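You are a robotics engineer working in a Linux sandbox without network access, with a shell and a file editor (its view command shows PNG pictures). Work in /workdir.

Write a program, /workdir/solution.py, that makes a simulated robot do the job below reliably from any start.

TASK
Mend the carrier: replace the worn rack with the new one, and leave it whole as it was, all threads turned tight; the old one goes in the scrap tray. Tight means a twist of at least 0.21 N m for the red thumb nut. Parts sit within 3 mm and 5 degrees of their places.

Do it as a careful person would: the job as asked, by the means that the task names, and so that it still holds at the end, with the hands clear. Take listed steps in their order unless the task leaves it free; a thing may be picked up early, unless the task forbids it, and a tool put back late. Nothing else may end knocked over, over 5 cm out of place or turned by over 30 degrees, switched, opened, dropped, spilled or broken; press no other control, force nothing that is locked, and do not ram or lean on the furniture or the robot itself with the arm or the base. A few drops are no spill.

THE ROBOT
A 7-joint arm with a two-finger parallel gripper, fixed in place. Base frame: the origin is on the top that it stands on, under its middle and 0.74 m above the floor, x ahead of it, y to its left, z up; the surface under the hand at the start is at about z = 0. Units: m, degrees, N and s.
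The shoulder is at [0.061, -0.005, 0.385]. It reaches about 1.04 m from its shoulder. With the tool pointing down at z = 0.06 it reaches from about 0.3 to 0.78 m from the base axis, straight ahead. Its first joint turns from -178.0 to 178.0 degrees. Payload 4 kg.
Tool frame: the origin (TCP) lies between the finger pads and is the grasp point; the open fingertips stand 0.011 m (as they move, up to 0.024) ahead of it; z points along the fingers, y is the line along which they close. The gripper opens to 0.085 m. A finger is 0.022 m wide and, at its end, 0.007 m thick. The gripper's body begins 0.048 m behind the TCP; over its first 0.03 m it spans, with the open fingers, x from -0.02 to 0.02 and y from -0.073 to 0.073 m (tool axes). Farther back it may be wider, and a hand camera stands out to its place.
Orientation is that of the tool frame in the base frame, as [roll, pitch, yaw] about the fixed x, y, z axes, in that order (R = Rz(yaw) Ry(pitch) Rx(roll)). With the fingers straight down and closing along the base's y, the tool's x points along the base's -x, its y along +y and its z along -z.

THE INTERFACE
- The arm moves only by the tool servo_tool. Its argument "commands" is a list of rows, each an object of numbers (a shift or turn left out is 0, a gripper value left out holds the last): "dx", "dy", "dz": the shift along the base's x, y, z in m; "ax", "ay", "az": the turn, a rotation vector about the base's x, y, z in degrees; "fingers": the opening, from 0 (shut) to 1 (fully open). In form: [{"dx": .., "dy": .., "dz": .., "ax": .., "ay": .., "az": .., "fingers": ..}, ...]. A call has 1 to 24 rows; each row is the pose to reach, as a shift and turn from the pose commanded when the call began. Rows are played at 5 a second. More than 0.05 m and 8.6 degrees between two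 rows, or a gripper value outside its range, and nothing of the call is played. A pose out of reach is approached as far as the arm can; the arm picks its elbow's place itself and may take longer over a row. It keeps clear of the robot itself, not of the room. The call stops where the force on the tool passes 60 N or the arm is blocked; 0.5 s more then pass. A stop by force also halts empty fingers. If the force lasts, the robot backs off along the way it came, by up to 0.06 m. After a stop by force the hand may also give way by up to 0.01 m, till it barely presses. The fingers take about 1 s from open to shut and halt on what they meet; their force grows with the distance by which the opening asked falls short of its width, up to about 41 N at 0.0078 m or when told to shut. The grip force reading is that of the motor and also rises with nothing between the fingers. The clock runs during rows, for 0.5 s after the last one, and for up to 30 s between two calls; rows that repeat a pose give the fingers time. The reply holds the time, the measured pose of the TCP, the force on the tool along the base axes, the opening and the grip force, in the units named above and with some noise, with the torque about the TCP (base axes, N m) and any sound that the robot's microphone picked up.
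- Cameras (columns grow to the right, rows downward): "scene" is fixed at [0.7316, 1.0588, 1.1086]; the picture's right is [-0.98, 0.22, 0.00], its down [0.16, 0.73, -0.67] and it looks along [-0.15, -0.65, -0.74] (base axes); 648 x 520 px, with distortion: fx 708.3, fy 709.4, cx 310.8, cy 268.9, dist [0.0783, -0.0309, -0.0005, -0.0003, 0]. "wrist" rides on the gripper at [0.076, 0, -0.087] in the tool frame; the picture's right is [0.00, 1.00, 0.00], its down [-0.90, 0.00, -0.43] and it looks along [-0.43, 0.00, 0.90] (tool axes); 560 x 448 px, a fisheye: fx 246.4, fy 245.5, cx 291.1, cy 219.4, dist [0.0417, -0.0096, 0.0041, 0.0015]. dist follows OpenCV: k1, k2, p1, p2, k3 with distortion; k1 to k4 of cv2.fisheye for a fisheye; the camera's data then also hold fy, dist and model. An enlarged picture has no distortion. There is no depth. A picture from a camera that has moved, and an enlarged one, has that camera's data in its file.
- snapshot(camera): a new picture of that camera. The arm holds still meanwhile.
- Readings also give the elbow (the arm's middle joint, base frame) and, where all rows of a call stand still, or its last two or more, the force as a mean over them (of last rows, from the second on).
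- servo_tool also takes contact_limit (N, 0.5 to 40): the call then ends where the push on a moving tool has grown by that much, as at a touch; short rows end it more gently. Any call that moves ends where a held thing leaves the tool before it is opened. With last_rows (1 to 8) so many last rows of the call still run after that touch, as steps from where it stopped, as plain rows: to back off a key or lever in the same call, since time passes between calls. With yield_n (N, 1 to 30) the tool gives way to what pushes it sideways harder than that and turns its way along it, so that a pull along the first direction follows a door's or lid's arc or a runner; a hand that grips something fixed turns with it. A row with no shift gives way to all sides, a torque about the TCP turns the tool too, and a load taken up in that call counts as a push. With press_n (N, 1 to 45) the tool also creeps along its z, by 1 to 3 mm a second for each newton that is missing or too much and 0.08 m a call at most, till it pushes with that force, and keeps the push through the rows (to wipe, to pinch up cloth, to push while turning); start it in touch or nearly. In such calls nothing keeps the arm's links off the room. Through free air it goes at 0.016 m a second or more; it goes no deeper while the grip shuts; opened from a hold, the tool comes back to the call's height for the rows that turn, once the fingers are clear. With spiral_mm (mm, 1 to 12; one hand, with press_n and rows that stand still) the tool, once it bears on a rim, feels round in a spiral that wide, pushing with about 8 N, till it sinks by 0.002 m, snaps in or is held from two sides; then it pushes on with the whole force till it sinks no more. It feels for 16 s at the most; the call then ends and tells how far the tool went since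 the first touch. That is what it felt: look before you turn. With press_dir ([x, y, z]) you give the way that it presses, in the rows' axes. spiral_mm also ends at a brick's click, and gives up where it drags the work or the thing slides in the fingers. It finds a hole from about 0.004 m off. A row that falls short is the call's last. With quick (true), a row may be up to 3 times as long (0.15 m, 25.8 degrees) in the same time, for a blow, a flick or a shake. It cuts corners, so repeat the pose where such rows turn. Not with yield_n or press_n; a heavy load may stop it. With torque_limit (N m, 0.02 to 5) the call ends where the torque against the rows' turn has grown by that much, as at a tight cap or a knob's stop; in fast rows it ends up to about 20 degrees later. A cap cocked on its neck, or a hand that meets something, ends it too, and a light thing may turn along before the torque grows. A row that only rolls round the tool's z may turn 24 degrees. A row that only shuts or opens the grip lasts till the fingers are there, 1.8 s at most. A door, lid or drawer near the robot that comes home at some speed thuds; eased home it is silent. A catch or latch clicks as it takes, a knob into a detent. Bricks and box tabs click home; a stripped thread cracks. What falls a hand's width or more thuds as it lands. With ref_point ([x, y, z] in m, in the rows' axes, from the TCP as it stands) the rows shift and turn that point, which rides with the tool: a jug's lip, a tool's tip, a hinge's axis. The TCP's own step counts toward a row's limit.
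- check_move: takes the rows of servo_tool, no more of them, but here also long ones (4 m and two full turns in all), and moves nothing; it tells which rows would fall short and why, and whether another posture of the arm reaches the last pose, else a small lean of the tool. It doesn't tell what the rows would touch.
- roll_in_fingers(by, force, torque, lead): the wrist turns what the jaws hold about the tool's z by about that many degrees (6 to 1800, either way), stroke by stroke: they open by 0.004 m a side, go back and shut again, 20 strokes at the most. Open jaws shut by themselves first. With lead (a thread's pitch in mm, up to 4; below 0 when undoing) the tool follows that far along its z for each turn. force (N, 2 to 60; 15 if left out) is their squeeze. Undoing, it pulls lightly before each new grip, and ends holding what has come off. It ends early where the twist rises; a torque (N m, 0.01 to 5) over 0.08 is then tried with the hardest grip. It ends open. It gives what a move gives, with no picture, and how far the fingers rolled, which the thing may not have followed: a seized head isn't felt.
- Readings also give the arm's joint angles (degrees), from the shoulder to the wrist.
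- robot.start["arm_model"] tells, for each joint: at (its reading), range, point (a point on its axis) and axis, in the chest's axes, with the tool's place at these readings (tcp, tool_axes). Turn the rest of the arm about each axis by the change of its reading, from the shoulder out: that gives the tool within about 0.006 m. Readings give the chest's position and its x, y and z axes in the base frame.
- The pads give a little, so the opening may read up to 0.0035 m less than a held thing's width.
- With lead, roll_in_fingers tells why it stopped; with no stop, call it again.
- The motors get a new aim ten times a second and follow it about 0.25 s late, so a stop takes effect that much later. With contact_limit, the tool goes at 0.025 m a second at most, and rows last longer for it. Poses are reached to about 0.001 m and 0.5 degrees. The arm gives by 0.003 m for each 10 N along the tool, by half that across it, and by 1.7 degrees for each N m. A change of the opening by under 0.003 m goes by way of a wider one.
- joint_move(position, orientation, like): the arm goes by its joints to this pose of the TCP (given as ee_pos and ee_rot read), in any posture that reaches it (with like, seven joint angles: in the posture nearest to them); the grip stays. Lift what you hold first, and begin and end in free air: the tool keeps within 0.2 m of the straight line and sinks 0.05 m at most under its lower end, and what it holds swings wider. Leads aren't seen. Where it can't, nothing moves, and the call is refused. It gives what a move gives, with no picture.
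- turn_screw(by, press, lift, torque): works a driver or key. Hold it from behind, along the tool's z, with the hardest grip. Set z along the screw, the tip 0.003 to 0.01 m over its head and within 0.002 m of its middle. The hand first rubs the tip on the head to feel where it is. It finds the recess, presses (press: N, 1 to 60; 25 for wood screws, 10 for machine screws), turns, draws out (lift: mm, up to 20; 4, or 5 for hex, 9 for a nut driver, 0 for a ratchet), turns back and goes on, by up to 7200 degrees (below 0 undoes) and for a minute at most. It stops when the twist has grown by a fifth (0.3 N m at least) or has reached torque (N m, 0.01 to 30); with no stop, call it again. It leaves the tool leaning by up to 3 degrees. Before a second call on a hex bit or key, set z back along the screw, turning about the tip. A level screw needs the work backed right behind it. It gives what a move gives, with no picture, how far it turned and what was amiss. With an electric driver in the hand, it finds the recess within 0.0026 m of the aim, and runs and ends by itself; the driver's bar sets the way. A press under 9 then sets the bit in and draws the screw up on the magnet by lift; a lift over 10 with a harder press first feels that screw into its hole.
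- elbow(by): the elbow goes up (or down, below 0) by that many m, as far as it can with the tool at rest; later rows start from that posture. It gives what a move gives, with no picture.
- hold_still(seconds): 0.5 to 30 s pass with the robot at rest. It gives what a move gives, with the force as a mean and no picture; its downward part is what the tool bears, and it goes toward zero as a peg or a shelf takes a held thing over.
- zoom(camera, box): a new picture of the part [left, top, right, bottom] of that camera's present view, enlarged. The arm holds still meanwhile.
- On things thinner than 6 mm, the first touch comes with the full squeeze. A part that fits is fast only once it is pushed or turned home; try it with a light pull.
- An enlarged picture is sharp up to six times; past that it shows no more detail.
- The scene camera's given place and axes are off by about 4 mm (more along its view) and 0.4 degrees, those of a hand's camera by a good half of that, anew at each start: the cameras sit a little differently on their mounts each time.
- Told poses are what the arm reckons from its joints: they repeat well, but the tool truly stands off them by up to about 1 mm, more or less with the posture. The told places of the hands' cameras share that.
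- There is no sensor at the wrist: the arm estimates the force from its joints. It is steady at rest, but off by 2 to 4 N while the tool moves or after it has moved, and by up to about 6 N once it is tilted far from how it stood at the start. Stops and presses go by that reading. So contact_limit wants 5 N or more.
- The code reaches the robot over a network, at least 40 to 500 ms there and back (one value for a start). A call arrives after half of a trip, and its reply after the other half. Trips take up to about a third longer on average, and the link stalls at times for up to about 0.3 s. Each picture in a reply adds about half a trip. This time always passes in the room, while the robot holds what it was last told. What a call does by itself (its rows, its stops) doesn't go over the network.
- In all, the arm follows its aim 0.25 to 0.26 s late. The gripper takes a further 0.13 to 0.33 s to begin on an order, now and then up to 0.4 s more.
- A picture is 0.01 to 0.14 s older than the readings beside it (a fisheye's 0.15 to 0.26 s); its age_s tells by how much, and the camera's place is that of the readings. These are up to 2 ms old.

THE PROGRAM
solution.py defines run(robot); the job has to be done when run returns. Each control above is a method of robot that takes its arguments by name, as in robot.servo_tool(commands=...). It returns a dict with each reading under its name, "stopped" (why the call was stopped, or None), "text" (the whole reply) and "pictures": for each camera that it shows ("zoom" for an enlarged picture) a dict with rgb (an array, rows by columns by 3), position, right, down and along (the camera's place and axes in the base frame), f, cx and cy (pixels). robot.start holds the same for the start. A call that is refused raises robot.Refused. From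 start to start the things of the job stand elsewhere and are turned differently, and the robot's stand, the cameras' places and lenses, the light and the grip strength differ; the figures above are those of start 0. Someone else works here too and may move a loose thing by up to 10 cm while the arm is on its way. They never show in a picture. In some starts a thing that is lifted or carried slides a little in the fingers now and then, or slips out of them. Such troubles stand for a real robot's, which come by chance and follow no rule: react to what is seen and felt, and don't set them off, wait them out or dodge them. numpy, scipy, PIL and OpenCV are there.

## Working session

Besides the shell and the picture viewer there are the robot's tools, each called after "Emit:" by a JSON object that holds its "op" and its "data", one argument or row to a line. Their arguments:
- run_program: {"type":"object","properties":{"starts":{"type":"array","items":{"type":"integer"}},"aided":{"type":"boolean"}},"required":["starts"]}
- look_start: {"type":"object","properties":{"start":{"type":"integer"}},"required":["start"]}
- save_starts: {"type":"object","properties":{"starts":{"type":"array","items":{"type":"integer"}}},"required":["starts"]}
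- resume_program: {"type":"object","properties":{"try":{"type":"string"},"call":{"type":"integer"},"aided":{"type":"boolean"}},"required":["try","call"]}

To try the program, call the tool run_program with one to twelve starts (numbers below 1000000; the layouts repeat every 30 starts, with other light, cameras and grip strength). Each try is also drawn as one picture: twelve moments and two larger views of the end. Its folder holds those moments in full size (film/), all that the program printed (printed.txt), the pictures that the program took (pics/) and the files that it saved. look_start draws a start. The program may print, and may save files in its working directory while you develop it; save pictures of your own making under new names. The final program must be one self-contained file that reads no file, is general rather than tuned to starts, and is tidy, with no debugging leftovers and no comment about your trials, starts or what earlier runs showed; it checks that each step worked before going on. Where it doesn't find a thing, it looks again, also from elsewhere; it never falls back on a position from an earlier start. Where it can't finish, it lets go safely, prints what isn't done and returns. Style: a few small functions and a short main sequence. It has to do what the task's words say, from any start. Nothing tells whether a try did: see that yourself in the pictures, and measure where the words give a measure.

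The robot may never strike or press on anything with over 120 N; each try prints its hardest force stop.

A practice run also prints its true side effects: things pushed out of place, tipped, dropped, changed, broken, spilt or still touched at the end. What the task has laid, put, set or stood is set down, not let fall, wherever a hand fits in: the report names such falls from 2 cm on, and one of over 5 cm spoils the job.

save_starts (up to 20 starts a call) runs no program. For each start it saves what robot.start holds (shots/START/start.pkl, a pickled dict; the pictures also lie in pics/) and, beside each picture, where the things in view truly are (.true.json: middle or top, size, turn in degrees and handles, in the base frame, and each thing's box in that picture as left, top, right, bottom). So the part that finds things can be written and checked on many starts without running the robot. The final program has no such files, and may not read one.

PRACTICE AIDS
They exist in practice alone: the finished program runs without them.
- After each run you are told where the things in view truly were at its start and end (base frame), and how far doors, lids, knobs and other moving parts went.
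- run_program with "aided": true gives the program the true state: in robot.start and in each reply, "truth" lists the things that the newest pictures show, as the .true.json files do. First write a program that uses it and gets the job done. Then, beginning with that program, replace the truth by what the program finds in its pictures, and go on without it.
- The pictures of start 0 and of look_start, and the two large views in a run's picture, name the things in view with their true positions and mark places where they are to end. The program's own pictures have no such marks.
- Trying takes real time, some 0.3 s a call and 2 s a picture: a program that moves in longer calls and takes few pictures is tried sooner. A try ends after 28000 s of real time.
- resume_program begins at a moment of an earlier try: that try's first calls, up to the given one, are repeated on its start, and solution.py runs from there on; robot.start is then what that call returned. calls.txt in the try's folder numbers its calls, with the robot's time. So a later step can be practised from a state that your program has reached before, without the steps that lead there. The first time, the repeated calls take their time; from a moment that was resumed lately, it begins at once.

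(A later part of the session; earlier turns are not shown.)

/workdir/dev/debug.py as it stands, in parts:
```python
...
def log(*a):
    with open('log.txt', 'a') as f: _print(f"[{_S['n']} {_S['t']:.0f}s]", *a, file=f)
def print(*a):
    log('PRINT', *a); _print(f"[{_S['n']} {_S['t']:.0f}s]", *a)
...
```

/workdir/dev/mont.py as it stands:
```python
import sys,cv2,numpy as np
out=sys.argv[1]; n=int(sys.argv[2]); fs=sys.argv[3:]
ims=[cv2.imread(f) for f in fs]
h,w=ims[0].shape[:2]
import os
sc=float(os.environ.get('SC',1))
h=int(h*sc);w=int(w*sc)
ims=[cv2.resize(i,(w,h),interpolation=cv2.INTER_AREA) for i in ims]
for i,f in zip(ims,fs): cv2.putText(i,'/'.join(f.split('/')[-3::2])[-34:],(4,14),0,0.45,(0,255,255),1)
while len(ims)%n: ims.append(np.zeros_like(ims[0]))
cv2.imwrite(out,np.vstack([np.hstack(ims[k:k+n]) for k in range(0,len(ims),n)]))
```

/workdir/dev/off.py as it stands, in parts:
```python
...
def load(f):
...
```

Emit:
{"op": "run_program", "data": {
  "starts": [1,2,4,6,7,8,9,10,12,13,15,16],
  "aided": true
}}

```text
start 1: the program ran to its end; ended at 711 s after 301 calls; force stops 0; side effects: none; picture: runs/011_start1/film.png
truly, at the start (base frame, m): rack middle [0.625, 0.456, 0.018], turned -65.0 degrees; green end block middle [0.486, 0.281, 0.046], turned -135.0 degrees; green end block middle [0.313, 0.108, 0.046], turned -135.0 degrees; red thumb nut middle [0.486, 0.281, 0.066], turned -135.0 degrees; red thumb nut middle [0.313, 0.108, 0.066], turned -135.0 degrees; worn rack middle [0.4, 0.194, 0.04], turned -135.0 degrees; mend scrap top [0.283, -0.099, 0.004], turned -135.0 degrees; leaflet middle [0.56, -0.098, 0.133], turned -139.0 degrees; scrap tray middle [0.283, -0.099, 0.018], turned -135.0 degrees
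truly, at the end (base frame, m): rack middle [0.399, 0.194, 0.04], turned -135.0 degrees; green end block middle [0.486, 0.281, 0.046], turned -134.0 degrees; green end block middle [0.313, 0.107, 0.046], turned -135.0 degrees; red thumb nut middle [0.486, 0.281, 0.066], turned -136.0 degrees; red thumb nut middle [0.313, 0.108, 0.066], turned 147.0 degrees; worn rack middle [0.289, -0.092, 0.022], turned -135.0 degrees; leaflet middle [0.56, -0.098, 0.133], turned -139.0 degrees
[163 361s] Trying again: the fingers missed the new rack
[255 553s] Trying again: out of reach
[300 709s] The carrier is mended.

start 2: the program ran to its end; ended at 694 s after 287 calls; force stops 0; side effects: none; picture: runs/011_start2/film.png
truly, at the start (base frame, m): rack middle [0.64, 0.216, 0.018], turned 37.0 degrees; green end block middle [0.522, 0.316, 0.046], turned -135.0 degrees; green end block middle [0.348, 0.143, 0.046], turned -135.0 degrees; red thumb nut middle [0.522, 0.316, 0.066], turned -135.0 degrees; red thumb nut middle [0.348, 0.143, 0.066], turned -135.0 degrees; worn rack middle [0.435, 0.23, 0.04], turned -135.0 degrees; mend scrap top [0.318, -0.064, 0.004], turned -135.0 degrees
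truly, at the end (base frame, m): rack middle [0.435, 0.229, 0.04], turned 45.0 degrees; green end block middle [0.522, 0.317, 0.046], turned -135.0 degrees; green end block middle [0.348, 0.143, 0.046], turned -135.0 degrees; red thumb nut middle [0.522, 0.316, 0.066], turned 137.0 degrees; red thumb nut middle [0.348, 0.143, 0.066], turned 145.0 degrees; worn rack middle [0.325, -0.056, 0.022], turned -135.0 degrees; mend scrap top [0.318, -0.064, 0.004], turned -135.0 degrees; leaflet middle [0.695, 0.001, 0.133], turned -138.0 degrees
[179 398s] Trying again: the fingers missed the far block
[286 693s] The carrier is mended.

start 4: the program ran to its end; ended at 690 s after 273 calls; force stops 0; side effects: none; picture: runs/011_start4/film.png
truly, at the start (base frame, m): rack middle [0.621, 0.371, 0.018], turned -23.0 degrees; green end block middle [0.486, 0.281, 0.046], turned -135.0 degrees; green end block middle [0.313, 0.108, 0.046], turned -135.0 degrees; red thumb nut middle [0.486, 0.281, 0.066], turned -135.0 degrees; red thumb nut middle [0.313, 0.108, 0.066], turned -135.0 degrees; worn rack middle [0.4, 0.194, 0.04], turned -135.0 degrees; mend scrap top [0.283, -0.099, 0.004], turned -135.0 degrees; leaflet middle [0.626, -0.058, 0.133], turned -146.0 degrees
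truly, at the end (base frame, m): rack middle [0.399, 0.194, 0.04], turned 45.0 degrees; green end block middle [0.486, 0.281, 0.046], turned -136.0 degrees; green end block middle [0.313, 0.108, 0.046], turned -136.0 degrees; red thumb nut middle [0.486, 0.281, 0.066], turned 131.0 degrees; red thumb nut middle [0.313, 0.108, 0.066], turned 149.0 degrees; worn rack middle [0.29, -0.092, 0.022], turned -135.0 degrees; leaflet middle [0.626, -0.058, 0.133], turned -146.0 degrees
[272 688s] The carrier is mended.

start 6: the program ran to its end; ended at 675 s after 287 calls; force stops 0; side effects: none; picture: runs/011_start6/film.png
truly, at the start (base frame, m): rack middle [0.707, 0.309, 0.018], turned -129.0 degrees; green end block middle [0.486, 0.281, 0.046], turned -135.0 degrees; green end block middle [0.313, 0.108, 0.046], turned -135.0 degrees; red thumb nut middle [0.486, 0.281, 0.066], turned -135.0 degrees; red thumb nut middle [0.313, 0.108, 0.066], turned -135.0 degrees; worn rack middle [0.4, 0.194, 0.04], turned -135.0 degrees; mend scrap top [0.283, -0.099, 0.004], turned -135.0 degrees
truly, at the end (base frame, m): rack middle [0.399, 0.194, 0.04], turned -135.0 degrees; green end block middle [0.486, 0.281, 0.046], turned -135.0 degrees; green end block middle [0.313, 0.108, 0.046], turned -135.0 degrees; red thumb nut middle [0.486, 0.281, 0.066], turned 138.0 degrees; red thumb nut middle [0.313, 0.108, 0.066], turned 149.0 degrees; worn rack middle [0.289, -0.094, 0.022], turned -134.0 degrees; mend scrap top [0.283, -0.099, 0.004], turned -135.0 degrees; leaflet middle [0.689, -0.022, 0.133], turned -130.0 degrees
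[286 673s] The carrier is mended.

start 7: the program ran to its end; ended at 698 s after 289 calls; force stops 0; side effects: none; picture: runs/011_start7/film.png
truly, at the start (base frame, m): rack middle [0.102, 0.431, 0.018], turned -79.0 degrees; green end block middle [0.308, 0.245, 0.046], turned 0.0 degrees; green end block middle [0.553, 0.245, 0.046], turned 0.0 degrees; red thumb nut middle [0.308, 0.245, 0.066], turned 0.0 degrees; red thumb nut middle [0.553, 0.245, 0.066], turned 0.0 degrees; worn rack middle [0.43, 0.245, 0.04], turned 0.0 degrees; mend scrap top [0.72, 0.37, 0.004], turned 0.0 degrees
truly, at the end (base frame, m): rack middle [0.43, 0.245, 0.04], turned 180.0 degrees; green end block middle [0.307, 0.245, 0.046], turned 1.0 degrees; green end block middle [0.552, 0.244, 0.046], turned 0.0 degrees; red thumb nut middle [0.308, 0.245, 0.066], turned -145.0 degrees; red thumb nut middle [0.553, 0.245, 0.066], turned 178.0 degrees; worn rack middle [0.71, 0.372, 0.022], turned 0.0 degrees; mend scrap top [0.72, 0.37, 0.004], turned 0.0 degrees; scrap tray middle [0.72, 0.37, 0.018], turned 0.0 degrees; leaflet middle [0.491, 0.547, 0.133], turned -3.0 degrees
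[288 696s] The carrier is mended.

start 8: the program ran to its end; ended at 685 s after 290 calls; force stops 0; side effects: none; picture: runs/011_start8/film.png
truly, at the start (base frame, m): rack middle [0.119, 0.361, 0.018], turned 164.0 degrees; green end block middle [0.308, 0.245, 0.046], turned 0.0 degrees; green end block middle [0.553, 0.245, 0.046], turned 0.0 degrees; red thumb nut middle [0.308, 0.245, 0.066], turned 0.0 degrees; red thumb nut middle [0.553, 0.245, 0.066], turned 0.0 degrees; worn rack middle [0.43, 0.245, 0.04], turned 0.0 degrees; mend scrap top [0.72, 0.37, 0.004], turned 0.0 degrees
truly, at the end (base frame, m): rack middle [0.43, 0.245, 0.04], turned 0.0 degrees; green end block middle [0.307, 0.245, 0.046], turned 1.0 degrees; green end block middle [0.553, 0.244, 0.046], turned 0.0 degrees; red thumb nut middle [0.308, 0.245, 0.066], turned -146.0 degrees; red thumb nut middle [0.553, 0.245, 0.066], turned -134.0 degrees; worn rack middle [0.708, 0.37, 0.022], turned -1.0 degrees; mend scrap top [0.72, 0.37, 0.004], turned 0.0 degrees; scrap tray middle [0.72, 0.37, 0.018], turned 0.0 degrees; leaflet middle [0.395, 0.588, 0.133], turned 5.0 degrees
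[289 684s] The carrier is mended.

start 9: the program ran to its end; ended at 724 s after 297 calls; force stops 0; side effects: none; picture: runs/011_start9/film.png
truly, at the start (base frame, m): rack middle [0.723, 0.197, 0.018], turned -142.0 degrees; green end block middle [0.592, 0.246, 0.046], turned -135.0 degrees; green end block middle [0.419, 0.072, 0.046], turned -135.0 degrees; red thumb nut middle [0.592, 0.246, 0.066], turned -135.0 degrees; red thumb nut middle [0.419, 0.072, 0.066], turned -135.0 degrees; worn rack middle [0.506, 0.159, 0.04], turned -135.0 degrees; mend scrap top [0.389, -0.134, 0.004], turned -135.0 degrees; leaflet middle [0.751, -0.059, 0.133], turned -125.0 degrees; scrap tray middle [0.389, -0.134, 0.018], turned -135.0 degrees
truly, at the end (base frame, m): rack middle [0.505, 0.159, 0.04], turned -135.0 degrees; green end block middle [0.593, 0.245, 0.046], turned -135.0 degrees; green end block middle [0.419, 0.072, 0.046], turned -135.0 degrees; red thumb nut middle [0.592, 0.246, 0.066], turned 150.0 degrees; red thumb nut middle [0.419, 0.072, 0.066], turned 158.0 degrees; worn rack middle [0.395, -0.127, 0.022], turned -135.0 degrees; mend scrap top [0.389, -0.134, 0.004], turned -135.0 degrees; leaflet middle [0.751, -0.059, 0.133], turned -125.0 degrees
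[161 375s] Trying again: the fingers met something on the way to the new rack
[296 722s] The carrier is mended.

start 10: the program ran to its end; ended at 590 s after 266 calls; force stops 0; side effects: none; picture: runs/011_start10/film.png
truly, at the start (base frame, m): rack middle [0.078, 0.346, 0.018], turned 177.0 degrees; green end block middle [0.307, 0.245, 0.046], turned 0.0 degrees; green end block middle [0.552, 0.245, 0.046], turned 0.0 degrees; red thumb nut middle [0.307, 0.245, 0.066], turned 0.0 degrees; red thumb nut middle [0.552, 0.245, 0.066], turned 0.0 degrees; worn rack middle [0.43, 0.245, 0.04], turned 0.0 degrees; mend scrap top [0.72, 0.37, 0.004], turned 0.0 degrees
truly, at the end (base frame, m): rack middle [0.43, 0.245, 0.04], turned 0.0 degrees; green end block middle [0.307, 0.245, 0.046], turned 0.0 degrees; green end block middle [0.49, 0.335, 0.012], turned 0.0 degrees; red thumb nut middle [0.31, 0.156, 0.008], turned -102.0 degrees; red thumb nut middle [0.549, 0.156, 0.008], turned -85.0 degrees; worn rack middle [0.71, 0.374, 0.022], turned 0.0 degrees; mend scrap top [0.72, 0.37, 0.004], turned 0.0 degrees
[265 588s] Not done: the far block was not found

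start 12: the program ran to its end; ended at 417 s after 129 calls; force stops 0; side effects: mend nut1 is still touched; picture: runs/011_start12/film.png
truly, at the start (base frame, m): rack middle [0.54, 0.153, 0.018], turned -122.0 degrees; green end block middle [0.486, 0.281, 0.046], turned -135.0 degrees; green end block middle [0.313, 0.108, 0.046], turned -135.0 degrees; red thumb nut middle [0.486, 0.281, 0.066], turned -135.0 degrees; red thumb nut middle [0.313, 0.108, 0.066], turned -135.0 degrees; worn rack middle [0.4, 0.194, 0.04], turned -135.0 degrees; mend scrap top [0.283, -0.099, 0.004], turned -135.0 degrees
truly, at the end (base frame, m): rack middle [0.54, 0.153, 0.018], turned -122.0 degrees; green end block middle [0.486, 0.281, 0.046], turned -135.0 degrees; green end block middle [0.336, 0.259, 0.012], turned -135.0 degrees; red thumb nut middle [0.471, 0.294, 0.18], turned -90.0 degrees; red thumb nut middle [0.28, 0.201, 0.008], turned 131.0 degrees; worn rack middle [0.4, 0.194, 0.04], turned -135.0 degrees; mend scrap top [0.283, -0.099, 0.004], turned -135.0 degrees; leaflet middle [0.595, -0.104, 0.133], turned -134.0 degrees
[39 81s] Trying again: the fingers missed the near nut
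[94 274s] Trying again: the fingers missed the far nut
[126 413s] Trying again: out of reach
[127 414s] Trying again: out of reach
[128 415s] Trying again: out of reach
[128 415s] Not done: the far nut kept going amiss

start 13: the program ran to its end; ended at 567 s after 265 calls; force stops 0; side effects: none; picture: runs/011_start13/film.png
truly, at the start (base frame, m): rack middle [0.622, 0.175, 0.018], turned -114.0 degrees; green end block middle [0.592, 0.316, 0.046], turned -135.0 degrees; green end block middle [0.419, 0.143, 0.046], turned -135.0 degrees; red thumb nut middle [0.592, 0.316, 0.066], turned -135.0 degrees; red thumb nut middle [0.419, 0.143, 0.066], turned -135.0 degrees; worn rack middle [0.506, 0.23, 0.04], turned -135.0 degrees; mend scrap top [0.389, -0.064, 0.004], turned -135.0 degrees; scrap tray middle [0.389, -0.064, 0.018], turned -135.0 degrees; leaflet middle [0.676, -0.039, 0.133], turned -137.0 degrees
truly, at the end (base frame, m): rack middle [0.505, 0.229, 0.04], turned -135.0 degrees; green end block middle [0.593, 0.316, 0.046], turned -135.0 degrees; green end block middle [0.419, 0.143, 0.046], turned -135.0 degrees; red thumb nut middle [0.537, 0.37, 0.008], turned 166.0 degrees; red thumb nut middle [0.419, 0.143, 0.066], turned 159.0 degrees; worn rack middle [0.396, -0.056, 0.022], turned -135.0 degrees; leaflet middle [0.676, -0.039, 0.133], turned -137.0 degrees
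[111 281s] Trying again: stopped in row 18: the held thing left the tool; the commanded pose is now the measured one
[243 539s] Trying again: the fingers met something on the way to the far nut
[250 548s] Trying again: the fingers met something on the way to the far nut
[257 556s] Trying again: the fingers met something on the way to the far nut
[264 565s] Trying again: the fingers met something on the way to the far nut
[264 565s] Not done: the far nut kept going amiss

start 15: the program ran to its end; ended at 531 s after 248 calls; force stops 0; side effects: none; picture: runs/011_start15/film.png
truly, at the start (base frame, m): rack middle [0.049, 0.349, 0.018], turned 86.0 degrees; green end block middle [0.308, 0.245, 0.046], turned 0.0 degrees; green end block middle [0.553, 0.245, 0.046], turned 0.0 degrees; red thumb nut middle [0.308, 0.245, 0.066], turned 0.0 degrees; red thumb nut middle [0.553, 0.245, 0.066], turned 0.0 degrees; worn rack middle [0.43, 0.245, 0.04], turned 0.0 degrees; mend scrap top [0.72, 0.37, 0.004], turned 0.0 degrees
truly, at the end (base frame, m): rack middle [0.43, 0.245, 0.04], turned 0.0 degrees; green end block middle [0.307, 0.245, 0.046], turned 1.0 degrees; green end block middle [0.491, 0.334, 0.012], turned 0.0 degrees; red thumb nut middle [0.31, 0.155, 0.008], turned -100.0 degrees; red thumb nut middle [0.547, 0.166, 0.008], turned -36.0 degrees; worn rack middle [0.71, 0.372, 0.022], turned 0.0 degrees; mend scrap top [0.72, 0.37, 0.004], turned 0.0 degrees; leaflet middle [0.42, 0.604, 0.133], turned -1.0 degrees; scrap tray middle [0.72, 0.37, 0.018], turned 0.0 degrees
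[111 306s] Trying again: stopped in row 23: the held thing left the tool; the commanded pose is now the measured one
[247 528s] Not done: the far block was not found

start 16: the program ran to its end; ended at 460 s after 233 calls; force stops 0; side effects: none; picture: runs/011_start16/film.png
truly, at the start (base frame, m): rack middle [0.656, 0.282, 0.018], turned -23.0 degrees; green end block middle [0.486, 0.21, 0.046], turned -135.0 degrees; green end block middle [0.313, 0.037, 0.046], turned -135.0 degrees; red thumb nut middle [0.486, 0.21, 0.066], turned -135.0 degrees; red thumb nut middle [0.313, 0.037, 0.066], turned -135.0 degrees; worn rack middle [0.4, 0.124, 0.04], turned -135.0 degrees; mend scrap top [0.283, -0.17, 0.004], turned -135.0 degrees; leaflet middle [0.661, -0.11, 0.133], turned -127.0 degrees; scrap tray middle [0.283, -0.17, 0.018], turned -135.0 degrees
truly, at the end (base frame, m): rack middle [0.399, 0.123, 0.04], turned 45.0 degrees; green end block middle [0.486, 0.21, 0.046], turned -135.0 degrees; green end block middle [0.313, 0.037, 0.046], turned -135.0 degrees; red thumb nut middle [0.42, 0.272, 0.008], turned 165.0 degrees; red thumb nut middle [0.421, 0.018, 0.008], turned -150.0 degrees; worn rack middle [0.289, -0.163, 0.022], turned -135.0 degrees; mend scrap top [0.283, -0.17, 0.004], turned -135.0 degrees; leaflet middle [0.661, -0.11, 0.133], turned -127.0 degrees
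[165 370s] Trying again: the fingers missed the near block
[194 410s] Trying again: stopped in row 4: the held thing left the tool; the commanded pose is now the measured one
[233 460s] Not done: the far block was not found
```

```bash
cd /workdir; cat > dev/lg.sh <<'E'
# usage: lg.sh run from to [width]
awk -F'[][ ]' -v a=$2 -v b=$3 '$2>=a && $2<=b' runs/$1/log.txt | sed 's/|T:[^|]*//; s/|MF:[^|]*//; s/## //; s/the force on the tool changed.*/TOUCH/; s/; the commanded pose.*//' | cut -c1-${4:-200}
E
echo == 10; grep -v '##' runs/011_start10/log.txt | awk '/STEP fit_part the far block/{f=1} f' | head -14 | cut -c1-150; echo == 15; grep -v '##' runs/011_start15/log.txt | awk '/STEP fit_part the far block/{f=1} f' | head -8 | cut -c1-150;  echo == 16; sh dev/lg.sh 011_start16 186 204; echo == 12; sh dev/lg.sh 011_start12 33 46;  sh dev/lg.sh 011_start12 120 128 300
```

```text
== 10
[182 449s] STEP fit_part the far block 0
[184 451s] spot green 0.85 (229.0,221.3,0.0|0.00,0.00,8.00)
[185 451s] fit23 green (222.2,217.8,-2.2|2.62,-1.38,0.62) q=0.40 n=126 ERR [-85.1 -27.7 -36.2] yaw 0.6 tilt 0
[186 451s] spot green 0.96 (489.3,332.0,0.0|0.00,0.00,0.00)
[189 459s] spot green 1.0 (491.3,338.0,0.0|0.00,0.00,0.00)
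[190 459s] fit24 green (487.2,336.2,-11.7|0.08,2.61,0.02) q=0.97 n=126 ERR [ -2.3   1.2 -11.7] yaw 0.0 tilt 0
[193 466s] spot green 0.84 (229.1,221.7,0.0|0.00,0.00,10.00)
[194 466s] fit25 green (222.8,219.6,-0.7|5.32,-1.49,1.34) q=0.37 n=126 ERR [-84.5 -26.5 -34.8] yaw 1.3 tilt 0
[197 473s] spot green 0.99 (493.7,336.3,0.0|0.00,0.00,0.00)
[199 476s] spot green 1.0 (489.7,338.3,0.0|0.00,0.00,0.00)
[200 476s] fit26 green (486.9,335.7,-12.1|-0.74,3.06,0.08) q=0.98 n=126 ERR [ -2.5   0.9 -12.1] yaw 0.1 tilt 0
[203 482s] spot green 0.85 (228.8,221.2,0.0|0.00,0.00,10.00)
[204 482s] fit27 green (223.1,217.7,-2.5|0.12,-1.00,0.26) q=0.35 n=126 ERR [-84.1 -27.3 -36.5] yaw 0.3 tilt 0
[205 482s] spot green 0.97 (489.3,332.0,0.0|0.00,0.00,0.00)
== 15
[168 409s] STEP fit_part the far block 0
[170 411s] spot green 0.79 (231.9,220.0,0.0|0.00,0.00,12.00)
[171 411s] fit20 green (240.4,220.2,1.1|-0.02,-0.00,8.94) q=0.23 n=126 ERR [-66.6 -24.8 -32.9] yaw 7.9 tilt 0
[172 411s] spot green 1.0 (489.3,323.3,0.0|0.00,0.00,0.00)
[175 419s] spot green 1.0 (489.3,335.3,0.0|0.00,0.00,0.00)
[176 419s] fit21 green (489.4,333.5,-8.9|-0.03,-1.87,0.16) q=0.97 n=126 ERR [-2.  -0.5 -8.9] yaw 0.2 tilt 0
[179 425s] spot green 0.78 (231.5,219.4,0.0|0.00,0.00,12.00)
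[180 425s] fit22 green (242.2,221.1,2.4|-0.02,0.01,9.58) q=0.22 n=126 ERR [-64.8 -23.9 -31.6] yaw 8.6 tilt 0
== 16
[186 399s] spot green 1.0 (544.7,144.8,0.0|0.00,0.00,44.00)
[187 399s] fit23 green (546.7,145.0,-1.1|0.21,-0.41,44.71) q=1.00 n=126 ERR [-0.3 -0.1 -1.1] yaw -0.3 tilt 0
[187 399s] located the far block (546.7,145.0,0.0|0.00,0.00,44.71)
[188 401s] servo 1 pos:[0.5459,0.1445,0.1149]|rot:[179.9,0.1,44.9]|F:[0.9,1.0,-2.2]|op:0.0641|ff:0.1|q:[3.7,49.9,-21.1,93.1,24.6,41.7,8.3]
[189 402s] servo 4 pos:[0.5457,0.1438,0.0723]|rot:[179.9,0.1,44.9]|F:[1.0,1.0,-1.8]|op:0.0641|ff:0.1|q:[5.0,54.2,-18.9,93.5,26.2,36.7,7.1]
[190 405s] servo 10 pos:[0.5456,0.1445,0.0271]|rot:[179.9,0.1,45.0]|F:[1.7,-0.3,-0.8]|op:0.0641|ff:0.2|q:[6.5,59.1,-16.4,93.1,27.6,32.0,5.9]
[191 405s] servo 1 pos:[0.5456,0.1446,0.0275]|rot:[179.9,0.1,44.9]|F:[1.4,-0.1,-1.4]|op:0.0641|ff:0.1|q:[6.5,59.1,-16.5,93.1,27.6,31.9,5.9]
[192 407s] servo 1 pos:[0.5456,0.1446,0.0278]|rot:[180.0,0.1,44.7]|F:[1.5,-0.1,-1.5]|op:0.0415|ff:36.8|q:[6.4,59.1,-16.4,93.1,27.5,32.0,5.8]
[193 409s] servo 4 pos:[0.5459,0.1438,0.1146]|rot:[-179.8,0.2,44.7]|F:[1.5,1.3,-2.2]|op:0.0415|ff:36.5|q:[2.9,50.2,-22.2,92.9,25.5,42.2,7.6]
[194 410s] servo 4 pos:[0.4819,0.2122,0.1196]|rot:[-179.7,0.3,45.4]|F:[-3.8,3.0,8.8]|op:0.0115|ff:4.1|q:[12.9,46.7,-21.1,100.1,24.7,38.3,-2.3]|stopped in row 4:the held thing left the tool
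[194 410s] PRINT Trying again: stopped in row 4: the held thing left the tool
[195 413s] servo 1 pos:[0.4822,0.2119,0.1208]|rot:[-179.8,0.2,45.3]|F:[1.0,1.2,-0.7]|op:0.0852|ff:0.1|q:[13.0,46.5,-21.1,100.1,24.7,38.3,-2.4]
[195 413s] STEP fit_part the far block 1
[196 414s] servo 3 pos:[0.4846,0.2101,0.1113]|rot:[179.8,-0.1,45.3]|F:[0.3,1.7,0.4]|op:0.0852|ff:0.1|q:[13.4,47.3,-20.1,100.5,25.5,36.5,-2.9]
[197 414s] spot green 0.53 (685.3,-35.7,0.0|0.00,0.00,60.00)
[198 414s] fit24 green (680.1,-35.1,-0.5|-1.00,0.05,61.04) q=0.24 n=126 ERR [ 193.9 -245.   -34.5] yaw 16.0 tilt 0
[199 414s] spot green 0.31 (287.2,-30.0,0.0|0.00,0.00,32.00)
[200 417s] servo 7 pos:[0.4843,0.2103,0.3572]|rot:[179.7,-0.2,45.3]|F:[-0.5,0.8,-1.2]|op:0.0852|ff:0.1|q:[8.1,27.3,-28.5,83.5,13.5,72.2,7.3]
[201 420s] servo 10 pos:[0.4084,-0.0484,0.3565]|rot:[179.8,-0.2,-7.8]|F:[1.1,1.3,-2.4]|op:0.0852|ff:0.0|q:[-17.6,9.5,-11.2,105.9,2.3,64.5,-2.3]
[202 420s] spot green 0.48 (479.2,264.0,0.0|0.00,0.00,0.00)
[203 420s] fit25 green (468.5,253.7,-0.2|-0.01,-0.00,99.47) q=0.12 n=126 ERR [-17.5  43.7 -34.2] yaw -35.5 tilt 0
[204 423s] servo 11 pos:[0.4949,0.2474,0.3564]|rot:[179.6,0.0,29.7]|F:[-0.8,1.7,-1.3]|op:0.0852|ff:0.0|q:[14.1,30.8,-26.3,77.6,14.1,74.8,-11.2]
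== 12
[33 68s] servo 10 pos:[0.3123,0.1092,0.1307]|rot:[180.0,0.2,45.2]|F:[-1.2,0.7,0.0]|op:0.0525|ff:0.1|q:[160.3,-45.1,123.9,139.4,74.6,37.6,-52.5]
[34 71s] servo 10 pos:[0.3125,0.1094,0.0856]|rot:[-179.9,0.2,45.2]|F:[-1.4,1.1,-0.2]|op:0.0525|ff:0.1|q:[165.6,-52.3,132.1,140.2,91.2,36.0,-66.1]
[35 72s] servo 1 pos:[0.3126,0.1093,0.0858]|rot:[180.0,0.2,45.2]|F:[0.0,1.6,-0.2]|op:0.0525|ff:0.0|q:[165.6,-52.3,132.1,140.2,91.2,36.0,-66.2]
[36 74s] servo 1 pos:[0.3134,0.1084,0.0861]|rot:[179.8,0.2,45.1]|F:[0.6,-1.2,0.9]|op:0.0299|ff:38.0|q:[165.6,-52.2,132.1,140.2,91.2,36.1,-66.2]
[37 75s] servo 1 pos:[0.3124,0.1089,0.0861]|rot:[179.8,0.2,45.1]|F:[-0.3,1.8,-1.3]|op:0.0415|ff:0.0|q:[165.7,-52.2,132.1,140.3,91.4,36.2,-66.6]
[38 80s] servo 9 pos:[0.3154,0.1083,0.0878]|rot:[179.5,0.1,-71.7]|F:[0.4,1.3,0.4]|op:0.0415|ff:0.1|q:[175.5,-44.3,149.0,139.2,86.1,21.0,-176.4]|out of reach,approached as far as the arm can:row 6 (row
[39 81s] servo 1 pos:[0.3151,0.1083,0.0877]|rot:[179.5,0.2,-71.6]|F:[0.2,1.6,0.8]|op:0.0415|ff:0.1|q:[175.5,-44.3,148.9,139.2,86.1,21.0,-176.4]
[39 81s] PRINT Trying again: the fingers missed the near nut
[40 82s] servo 2 pos:[0.315,0.1084,0.1173]|rot:[179.3,0.3,-71.6]|F:[-0.8,1.3,-1.6]|op:0.0415|ff:0.1|q:[169.6,-40.4,140.6,138.7,71.2,25.4,-163.0]
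[40 82s] STEP remove_nut the near nut 1
[41 88s] servo 23 pos:[0.3148,0.1083,0.1331]|rot:[179.1,0.3,90.3]|F:[-0.6,0.6,-1.2]|op:0.0516|ff:0.0|q:[154.9,-54.2,110.5,139.9,79.1,51.4,-14.3]
[42 91s] servo 10 pos:[0.3151,0.1084,0.0881]|rot:[179.2,0.3,90.3]|F:[-1.1,0.4,-0.2]|op:0.0516|ff:0.1|q:[159.1,-61.1,118.4,140.8,92.2,51.0,-23.2]
[43 92s] servo 1 pos:[0.315,0.1085,0.0882]|rot:[179.1,0.3,90.3]|F:[-0.5,0.9,0.0]|op:0.0516|ff:0.0|q:[159.1,-61.1,118.4,140.9,92.2,51.0,-23.3]
[44 94s] servo 1 pos:[0.3128,0.1083,0.0884]|rot:[179.5,0.3,90.4]|F:[-3.6,0.9,1.6]|op:0.0299|ff:37.8|q:[159.1,-61.1,118.3,141.0,91.9,51.0,-23.1]
[45 96s] servo 1 pos:[0.3151,0.1087,0.0882]|rot:[179.5,0.3,90.4]|F:[0.7,2.2,-0.9]|op:0.042|ff:0.0|q:[159.0,-61.1,118.3,140.6,91.6,51.0,-22.5]
[46 101s] servo 9 pos:[0.3131,0.1084,0.0883]|rot:[179.1,0.3,-71.6]|F:[-3.3,0.3,0.8]|op:0.0284|ff:37.6|q:[175.2,-44.3,148.7,139.2,84.8,21.1,-175.2]
[120 392s] servo 12 pos:[0.4859,0.2808,0.0925]|rot:[179.9,0.1,-169.4]|F:[-0.9,1.4,2.3]|op:0.0281|ff:37.6|q:[173.8,-87.8,91.9,95.1,88.1,87.8,101.8]
[121 394s] servo 1 pos:[0.4858,0.2807,0.0924]|rot:[179.8,0.2,-169.2]|F:[1.1,1.6,1.1]|op:0.042|ff:0.1|q:[173.7,-87.8,91.9,95.3,88.2,87.7,102.0]
[122 402s] servo 14 pos:[0.4862,0.2799,0.0927]|rot:[179.8,0.3,-89.4]|F:[-1.2,0.3,-0.6]|op:0.0293|ff:38.1|q:[175.2,-75.4,108.0,94.9,76.0,71.1,-174.8]
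[123 408s] servo 12 pos:[0.486,0.2805,0.0934]|rot:[179.6,0.0,-169.5]|F:[-2.3,2.4,2.4]|op:0.0287|ff:38.0|q:[173.5,-87.8,91.8,95.1,87.8,87.6,102.0]
[124 409s] servo 3 pos:[0.4859,0.2803,0.0966]|rot:[179.6,0.1,-169.8]|F:[-1.9,-0.8,-1.5]|op:0.0287|ff:37.8|q:[173.5,-87.4,91.7,95.2,87.6,87.7,101.6]
[125 411s] servo 2 pos:[0.4861,0.2799,0.1157]|rot:[179.7,0.1,-169.9]|F:[0.1,1.0,0.0]|op:0.0287|ff:37.7|q:[173.4,-85.6,90.5,95.0,85.7,88.8,101.8]
[126 413s] servo 19 pos:[0.4724,0.2936,0.1159]|rot:[179.8,0.3,158.2]|F:[0.8,-0.2,0.5]|op:0.0287|ff:37.6|q:[175.4,-84.5,91.6,95.9,85.1,87.7,67.0]|out of reach,approached as far as the arm can:row 5 (row 5:joint 1 at its end (1 is at the shoulder); short by 0.007 m and 6.0 degrees)
[126 413s] PRINT Trying again: out of reach
[127 414s] servo 17 pos:[0.4718,0.2937,0.1157]|rot:[179.6,0.1,154.2]|F:[0.2,1.5,-0.8]|op:0.0287|ff:38.6|q:[175.4,-87.1,88.5,96.1,87.2,90.9,62.7]|out of reach,approached as far as the arm can:row 1 (row 1:joint 1 at its end (1 is at the shoulder); short by 0.004 m and 4.0 degrees)
[127 414s] PRINT Trying again: out of reach
[128 415s] servo 16 pos:[0.4704,0.2937,0.116]|rot:[179.1,0.1,150.0]|F:[1.0,0.5,0.5]|op:0.0287|ff:37.7|q:[175.1,-86.9,88.7,96.8,87.3,90.2,58.0]|out of reach,approached as far as the arm can:row 1 (row 1:joint 1 at its end (1 is at the shoulder); short by 0.004 m and 4.0 degrees)
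[128 415s] PRINT Trying again: out of reach
[128 415s] PRINT Not done: the far nut kept going amiss
```

```bash
cd /workdir && sh dev/lg.sh 011_start13 108 113; sh dev/lg.sh 011_start15 108 113;  sh dev/lg.sh 011_start13 238 243; echo == 12;  sh dev/lg.sh 011_start12 17 32 | grep -v fit | cut -c1-150; echo == 1; sh dev/lg.sh 011_start1 252 257 330; cd runs; SC=0.7 python3 ../dev/mont.py /tmp/m.png 2 $(python3 - <<'E'
import glob
for d,n in (('011_start10',23),('011_start15',20)):
    import json
    sys=None
    fs=sorted(glob.glob(d+'/pics/*_wrist.png'))
    import numpy as np
    c=[(np.linalg.norm(np.array(json.load(open(f[:-3]+'json'))['position'])-[0.566,0.335,0.202]),f) for f in fs]
    print(min(c)[1])
E
)
```

```text
[108 275s] servo 12 pos:[0.5933,0.3164,0.0934]|rot:[179.8,-0.3,170.8]|F:[0.1,1.7,3.6]|op:0.03|ff:32.7|q:[12.4,68.8,-43.5,64.5,45.7,62.9,114.4]
[109 276s] servo 3 pos:[0.5926,0.3167,0.096]|rot:[179.8,-0.1,170.9]|F:[1.1,1.1,0.3]|op:0.03|ff:33.2|q:[12.5,68.4,-43.4,64.7,45.6,63.0,114.3]
[110 277s] servo 2 pos:[0.5919,0.317,0.1151]|rot:[179.8,-0.1,170.9]|F:[1.2,3.0,0.7]|op:0.03|ff:32.9|q:[12.3,66.8,-44.0,64.5,44.7,64.6,114.7]
[111 281s] servo 18 pos:[0.5265,0.3779,0.1153]|rot:[-179.9,-0.1,44.9]|F:[0.3,0.7,0.8]|op:0.0|ff:26.1|q:[30.8,58.0,-16.5,70.7,17.3,53.6,-5.3]|heard:thud|stopped in row 18:the held thing left the tool
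[111 281s] PRINT Trying again: stopped in row 18: the held thing left the tool
[112 283s] servo 1 pos:[0.5265,0.3779,0.1151]|rot:[-179.9,-0.1,44.9]|F:[0.1,0.9,0.4]|op:0.0853|ff:0.0|q:[30.8,58.0,-16.5,70.7,17.3,53.5,-5.3]
[112 283s] STEP remove_nut the far nut 1
[112 283s] STEP remove_block the far block 0
[113 285s] servo 5 pos:[0.5925,0.3169,0.1071]|rot:[-179.9,-0.1,44.9]|F:[0.7,1.2,0.4]|op:0.0643|ff:0.0|q:[22.9,61.0,-16.8,65.3,17.6,55.9,3.6]
[108 298s] servo 12 pos:[0.5522,0.2452,0.0937]|rot:[-180.0,0.1,166.5]|F:[-1.7,-2.3,3.7]|op:0.0299|ff:40.6|q:[0.6,66.0,-51.4,82.9,56.5,59.0,101.0]
[109 299s] servo 3 pos:[0.5517,0.2443,0.0968]|rot:[180.0,0.1,166.2]|F:[0.6,-1.5,-0.5]|op:0.0299|ff:40.8|q:[0.4,65.6,-51.4,83.2,56.3,59.0,100.8]
[110 300s] servo 2 pos:[0.552,0.2445,0.1153]|rot:[180.0,0.1,166.2]|F:[-0.6,-1.4,-0.7]|op:0.0299|ff:41.4|q:[0.2,64.0,-52.4,82.9,54.9,60.6,101.6]
[111 306s] servo 23 pos:[0.5491,0.1542,0.1153]|rot:[180.0,0.1,0.0]|F:[-0.4,-1.1,0.3]|op:0.0|ff:33.1|q:[8.4,49.3,-14.9,91.9,17.2,41.1,-31.3]|stopped in row 23:the held thing left the tool
[111 306s] PRINT Trying again: stopped in row 23: the held thing left the tool
[112 308s] servo 1 pos:[0.5491,0.1541,0.1151]|rot:[180.0,0.1,0.0]|F:[0.0,-1.0,0.0]|op:0.0851|ff:0.1|q:[8.4,49.3,-14.9,91.9,17.2,41.1,-31.3]
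[112 308s] STEP remove_nut the far nut 1
[112 308s] STEP remove_block the far block 0
[113 310s] servo 5 pos:[0.5518,0.2441,0.1058]|rot:[179.9,0.1,0.1]|F:[1.0,0.0,-0.3]|op:0.0644|ff:0.1|q:[18.6,53.3,-13.7,83.7,15.6,44.9,-38.0]
[238 533s] servo 10 pos:[0.5268,0.3782,0.1153]|rot:[-179.9,0.0,44.9]|F:[0.9,1.1,1.4]|op:0.0853|ff:0.1|q:[34.6,57.2,-8.6,70.6,9.0,52.9,0.2]
[239 533s] spot red 0.86 (536.8,370.2,0.0|0.00,0.00,0.00)
[240 533s] fit28 red (537.3,370.1,-0.4|-0.01,-0.10,44.99) q=0.95 n=120 ERR [ 0.3  0.1 -0.4] yaw -0.0 tilt 0
[240 533s] located the far nut (537.3,370.1,0.0|0.00,0.00,44.99)
[241 534s] servo 1 pos:[0.5375,0.3699,0.1144]|rot:[-179.9,0.0,44.9]|F:[0.8,0.3,0.2]|op:0.0524|ff:0.0|q:[33.4,57.6,-8.7,69.7,9.0,53.3,1.4]
[242 536s] servo 4 pos:[0.5374,0.3694,0.072]|rot:[-179.9,0.0,44.9]|F:[0.4,1.3,1.2]|op:0.0524|ff:0.1|q:[33.6,61.4,-8.2,70.2,9.4,49.1,1.2]
[243 539s] servo 10 pos:[0.5382,0.3701,0.0323]|rot:[180.0,0.0,44.9]|F:[-0.4,0.2,1.7]|op:0.0524|ff:0.0|q:[33.9,65.4,-7.6,69.6,9.7,45.7,0.9]|stopped in row 10:TOUCH
[243 539s] PRINT Trying again: the fingers met something on the way to the far nut
== 12
[17 35s] mount [ 1.5557  1.7527 -0.3175] [-0.0429  0.061  -0.0523] nuts [0.3129 0.1085 0.4861 0.2819] res [-0.5 -0.4 -0.2  0.2  0.2 -0.2 -0.2 -0.2  0.
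[18 35s] spot red 0.54 (313.8,-91.5,0.0|0.00,0.00,52.00)
[19 38s] servo 1 pos:[0.313,0.1063,0.1157]|rot:[-179.8,0.1,-54.1]|F:[-1.5,1.8,-1.3]|op:0.0853|ff:0.1|q:[42.1,35.1,26.5,139.7,-62.8,17.0,-12.3]
[20 41s] servo 7 pos:[0.3135,0.1058,0.3604]|rot:[-179.7,0.1,-54.1]|F:[-0.2,1.5,-2.8]|op:0.0853|ff:0.0|q:[89.6,-6.6,62.8,118.4,6.4,64.4,-83.8]
[21 43s] servo 9 pos:[0.3894,-0.1184,0.3595]|rot:[-179.9,0.0,-19.8]|F:[-1.6,1.2,-0.4]|op:0.0853|ff:0.0|q:[97.2,-27.7,94.2,107.6,29.0,72.5,-31.7]
[22 43s] spot red 1.0 (278.3,-97.9,0.0|0.00,0.00,44.00)
[23 48s] servo 9 pos:[0.3023,-0.0728,0.3597]|rot:[-180.0,-0.2,45.0]|F:[-1.4,0.5,-0.8]|op:0.0853|ff:0.0|q:[88.4,-41.2,62.2,121.1,35.9,82.6,6.3]
[24 50s] servo 7 pos:[0.3025,-0.0726,0.2001]|rot:[-179.8,-0.1,44.8]|F:[-0.6,1.0,-0.1]|op:0.0853|ff:0.1|q:[104.6,-47.9,92.6,139.4,60.8,57.8,-9.5]
[25 50s] spot red 1.0 (277.7,-103.7,0.0|0.00,0.00,46.00)
[25 50s] located the scrap tray (280.6,-99.5,0.0|0.00,0.00,44.96)
[25 50s] STEP bring_near the new rack 0
[26 50s] spot white 0.69 (543.6,159.7,0.0|0.00,0.00,58.00)
[27 54s] servo 5 pos:[0.3022,-0.0726,0.3608]|rot:[-180.0,-0.3,44.8]|F:[-0.4,1.4,-0.4]|op:0.0853|ff:0.1|q:[87.7,-40.6,62.3,121.1,35.4,82.1,7.0]
[28 58s] servo 11 pos:[0.5148,0.1506,0.3601]|rot:[179.9,0.0,18.2]|F:[-1.5,1.3,0.0]|op:0.0853|ff:0.0|q:[158.8,-38.9,112.6,84.0,36.0,80.8,-29.0]
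[29 58s] spot white 0.69 (543.6,159.7,0.0|0.00,0.00,58.00)
[30 61s] servo 5 pos:[0.5583,0.184,0.3598]|rot:[-179.8,-0.1,57.7]|F:[0.9,1.1,-0.5]|op:0.0853|ff:0.0|q:[165.4,-49.0,106.1,72.3,46.3,89.8,6.1]
[31 63s] servo 7 pos:[0.5579,0.1836,0.2]|rot:[-179.9,-0.1,57.5]|F:[1.8,1.3,0.9]|op:0.0853|ff:0.0|q:[165.2,-59.3,113.8,87.0,56.0,71.2,-2.2]
[32 63s] spot white 0.68 (545.7,163.9,0.0|0.00,0.00,58.00)
[32 63s] located the new rack (539.9,154.9,0.0|0.00,0.00,57.50)
[32 63s] STEP remove_nut the near nut 0
== 1
[252 548s] fit30 red (313.0,107.3,57.7|0.28,-0.09,44.81) q=0.95 n=120 ERR [ 0.  -0.8 -0.3] yaw -0.2 tilt 0
[252 548s] nut height (313.0,107.3,57.7|0.28,-0.09,44.81) expected (312.7,106.9,58.0|0.00,0.00,44.81) height 57.54
[253 550s] servo 1 pos:[0.3132,0.1074,0.0864]|rot:[-179.7,0.3,119.4]|F:[0.8,1.2,-1.6]|op:0.0429|ff:0.0|q:[62.1,53.0,56.7,140.3,-85.5,41.7,-175.9]
[254 551s] servo 1 pos:[0.3129,0.107,0.1151]|rot:[-179.9,0.4,119.4]|F:[-0.7,2.1,-1.3]|op:0.0429|ff:0.1|q:[74.0,73.5,90.4,140.4,-78.9,77.2,-175.3]
[254 551s] STEP fit_nut the far nut 0
[255 553s] servo 10 pos:[0.327,0.1374,0.1161]|rot:[179.9,0.1,122.5]|F:[-0.6,0.4,-1.7]|op:0.0852|ff:0.1|q:[72.9,102.8,116.5,135.7,-79.9,117.4,-175.3]|out of reach,approached as far as the arm can:row 2 (row 2:joint 6,7 at its end (1 is at the shoulder); short by 0.031 m and 2.0 degrees)
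[255 553s] PRINT Trying again: out of reach
[255 553s] STEP fit_nut the far nut 1
[256 558s] servo 24 pos:[0.3899,0.2736,0.1152]|rot:[179.9,0.2,-49.1]|F:[0.8,-0.1,0.0]|op:0.0852|ff:0.0|q:[84.7,84.3,94.4,111.7,-83.0,92.1,-21.8]
[257 562s] servo 14 pos:[0.4215,0.3421,0.1147]|rot:[180.0,0.2,44.8]|F:[-0.3,1.3,-2.4]|op:0.0852|ff:0.0|q:[83.9,82.5,90.5,97.2,-82.3,89.6,58.1]
```

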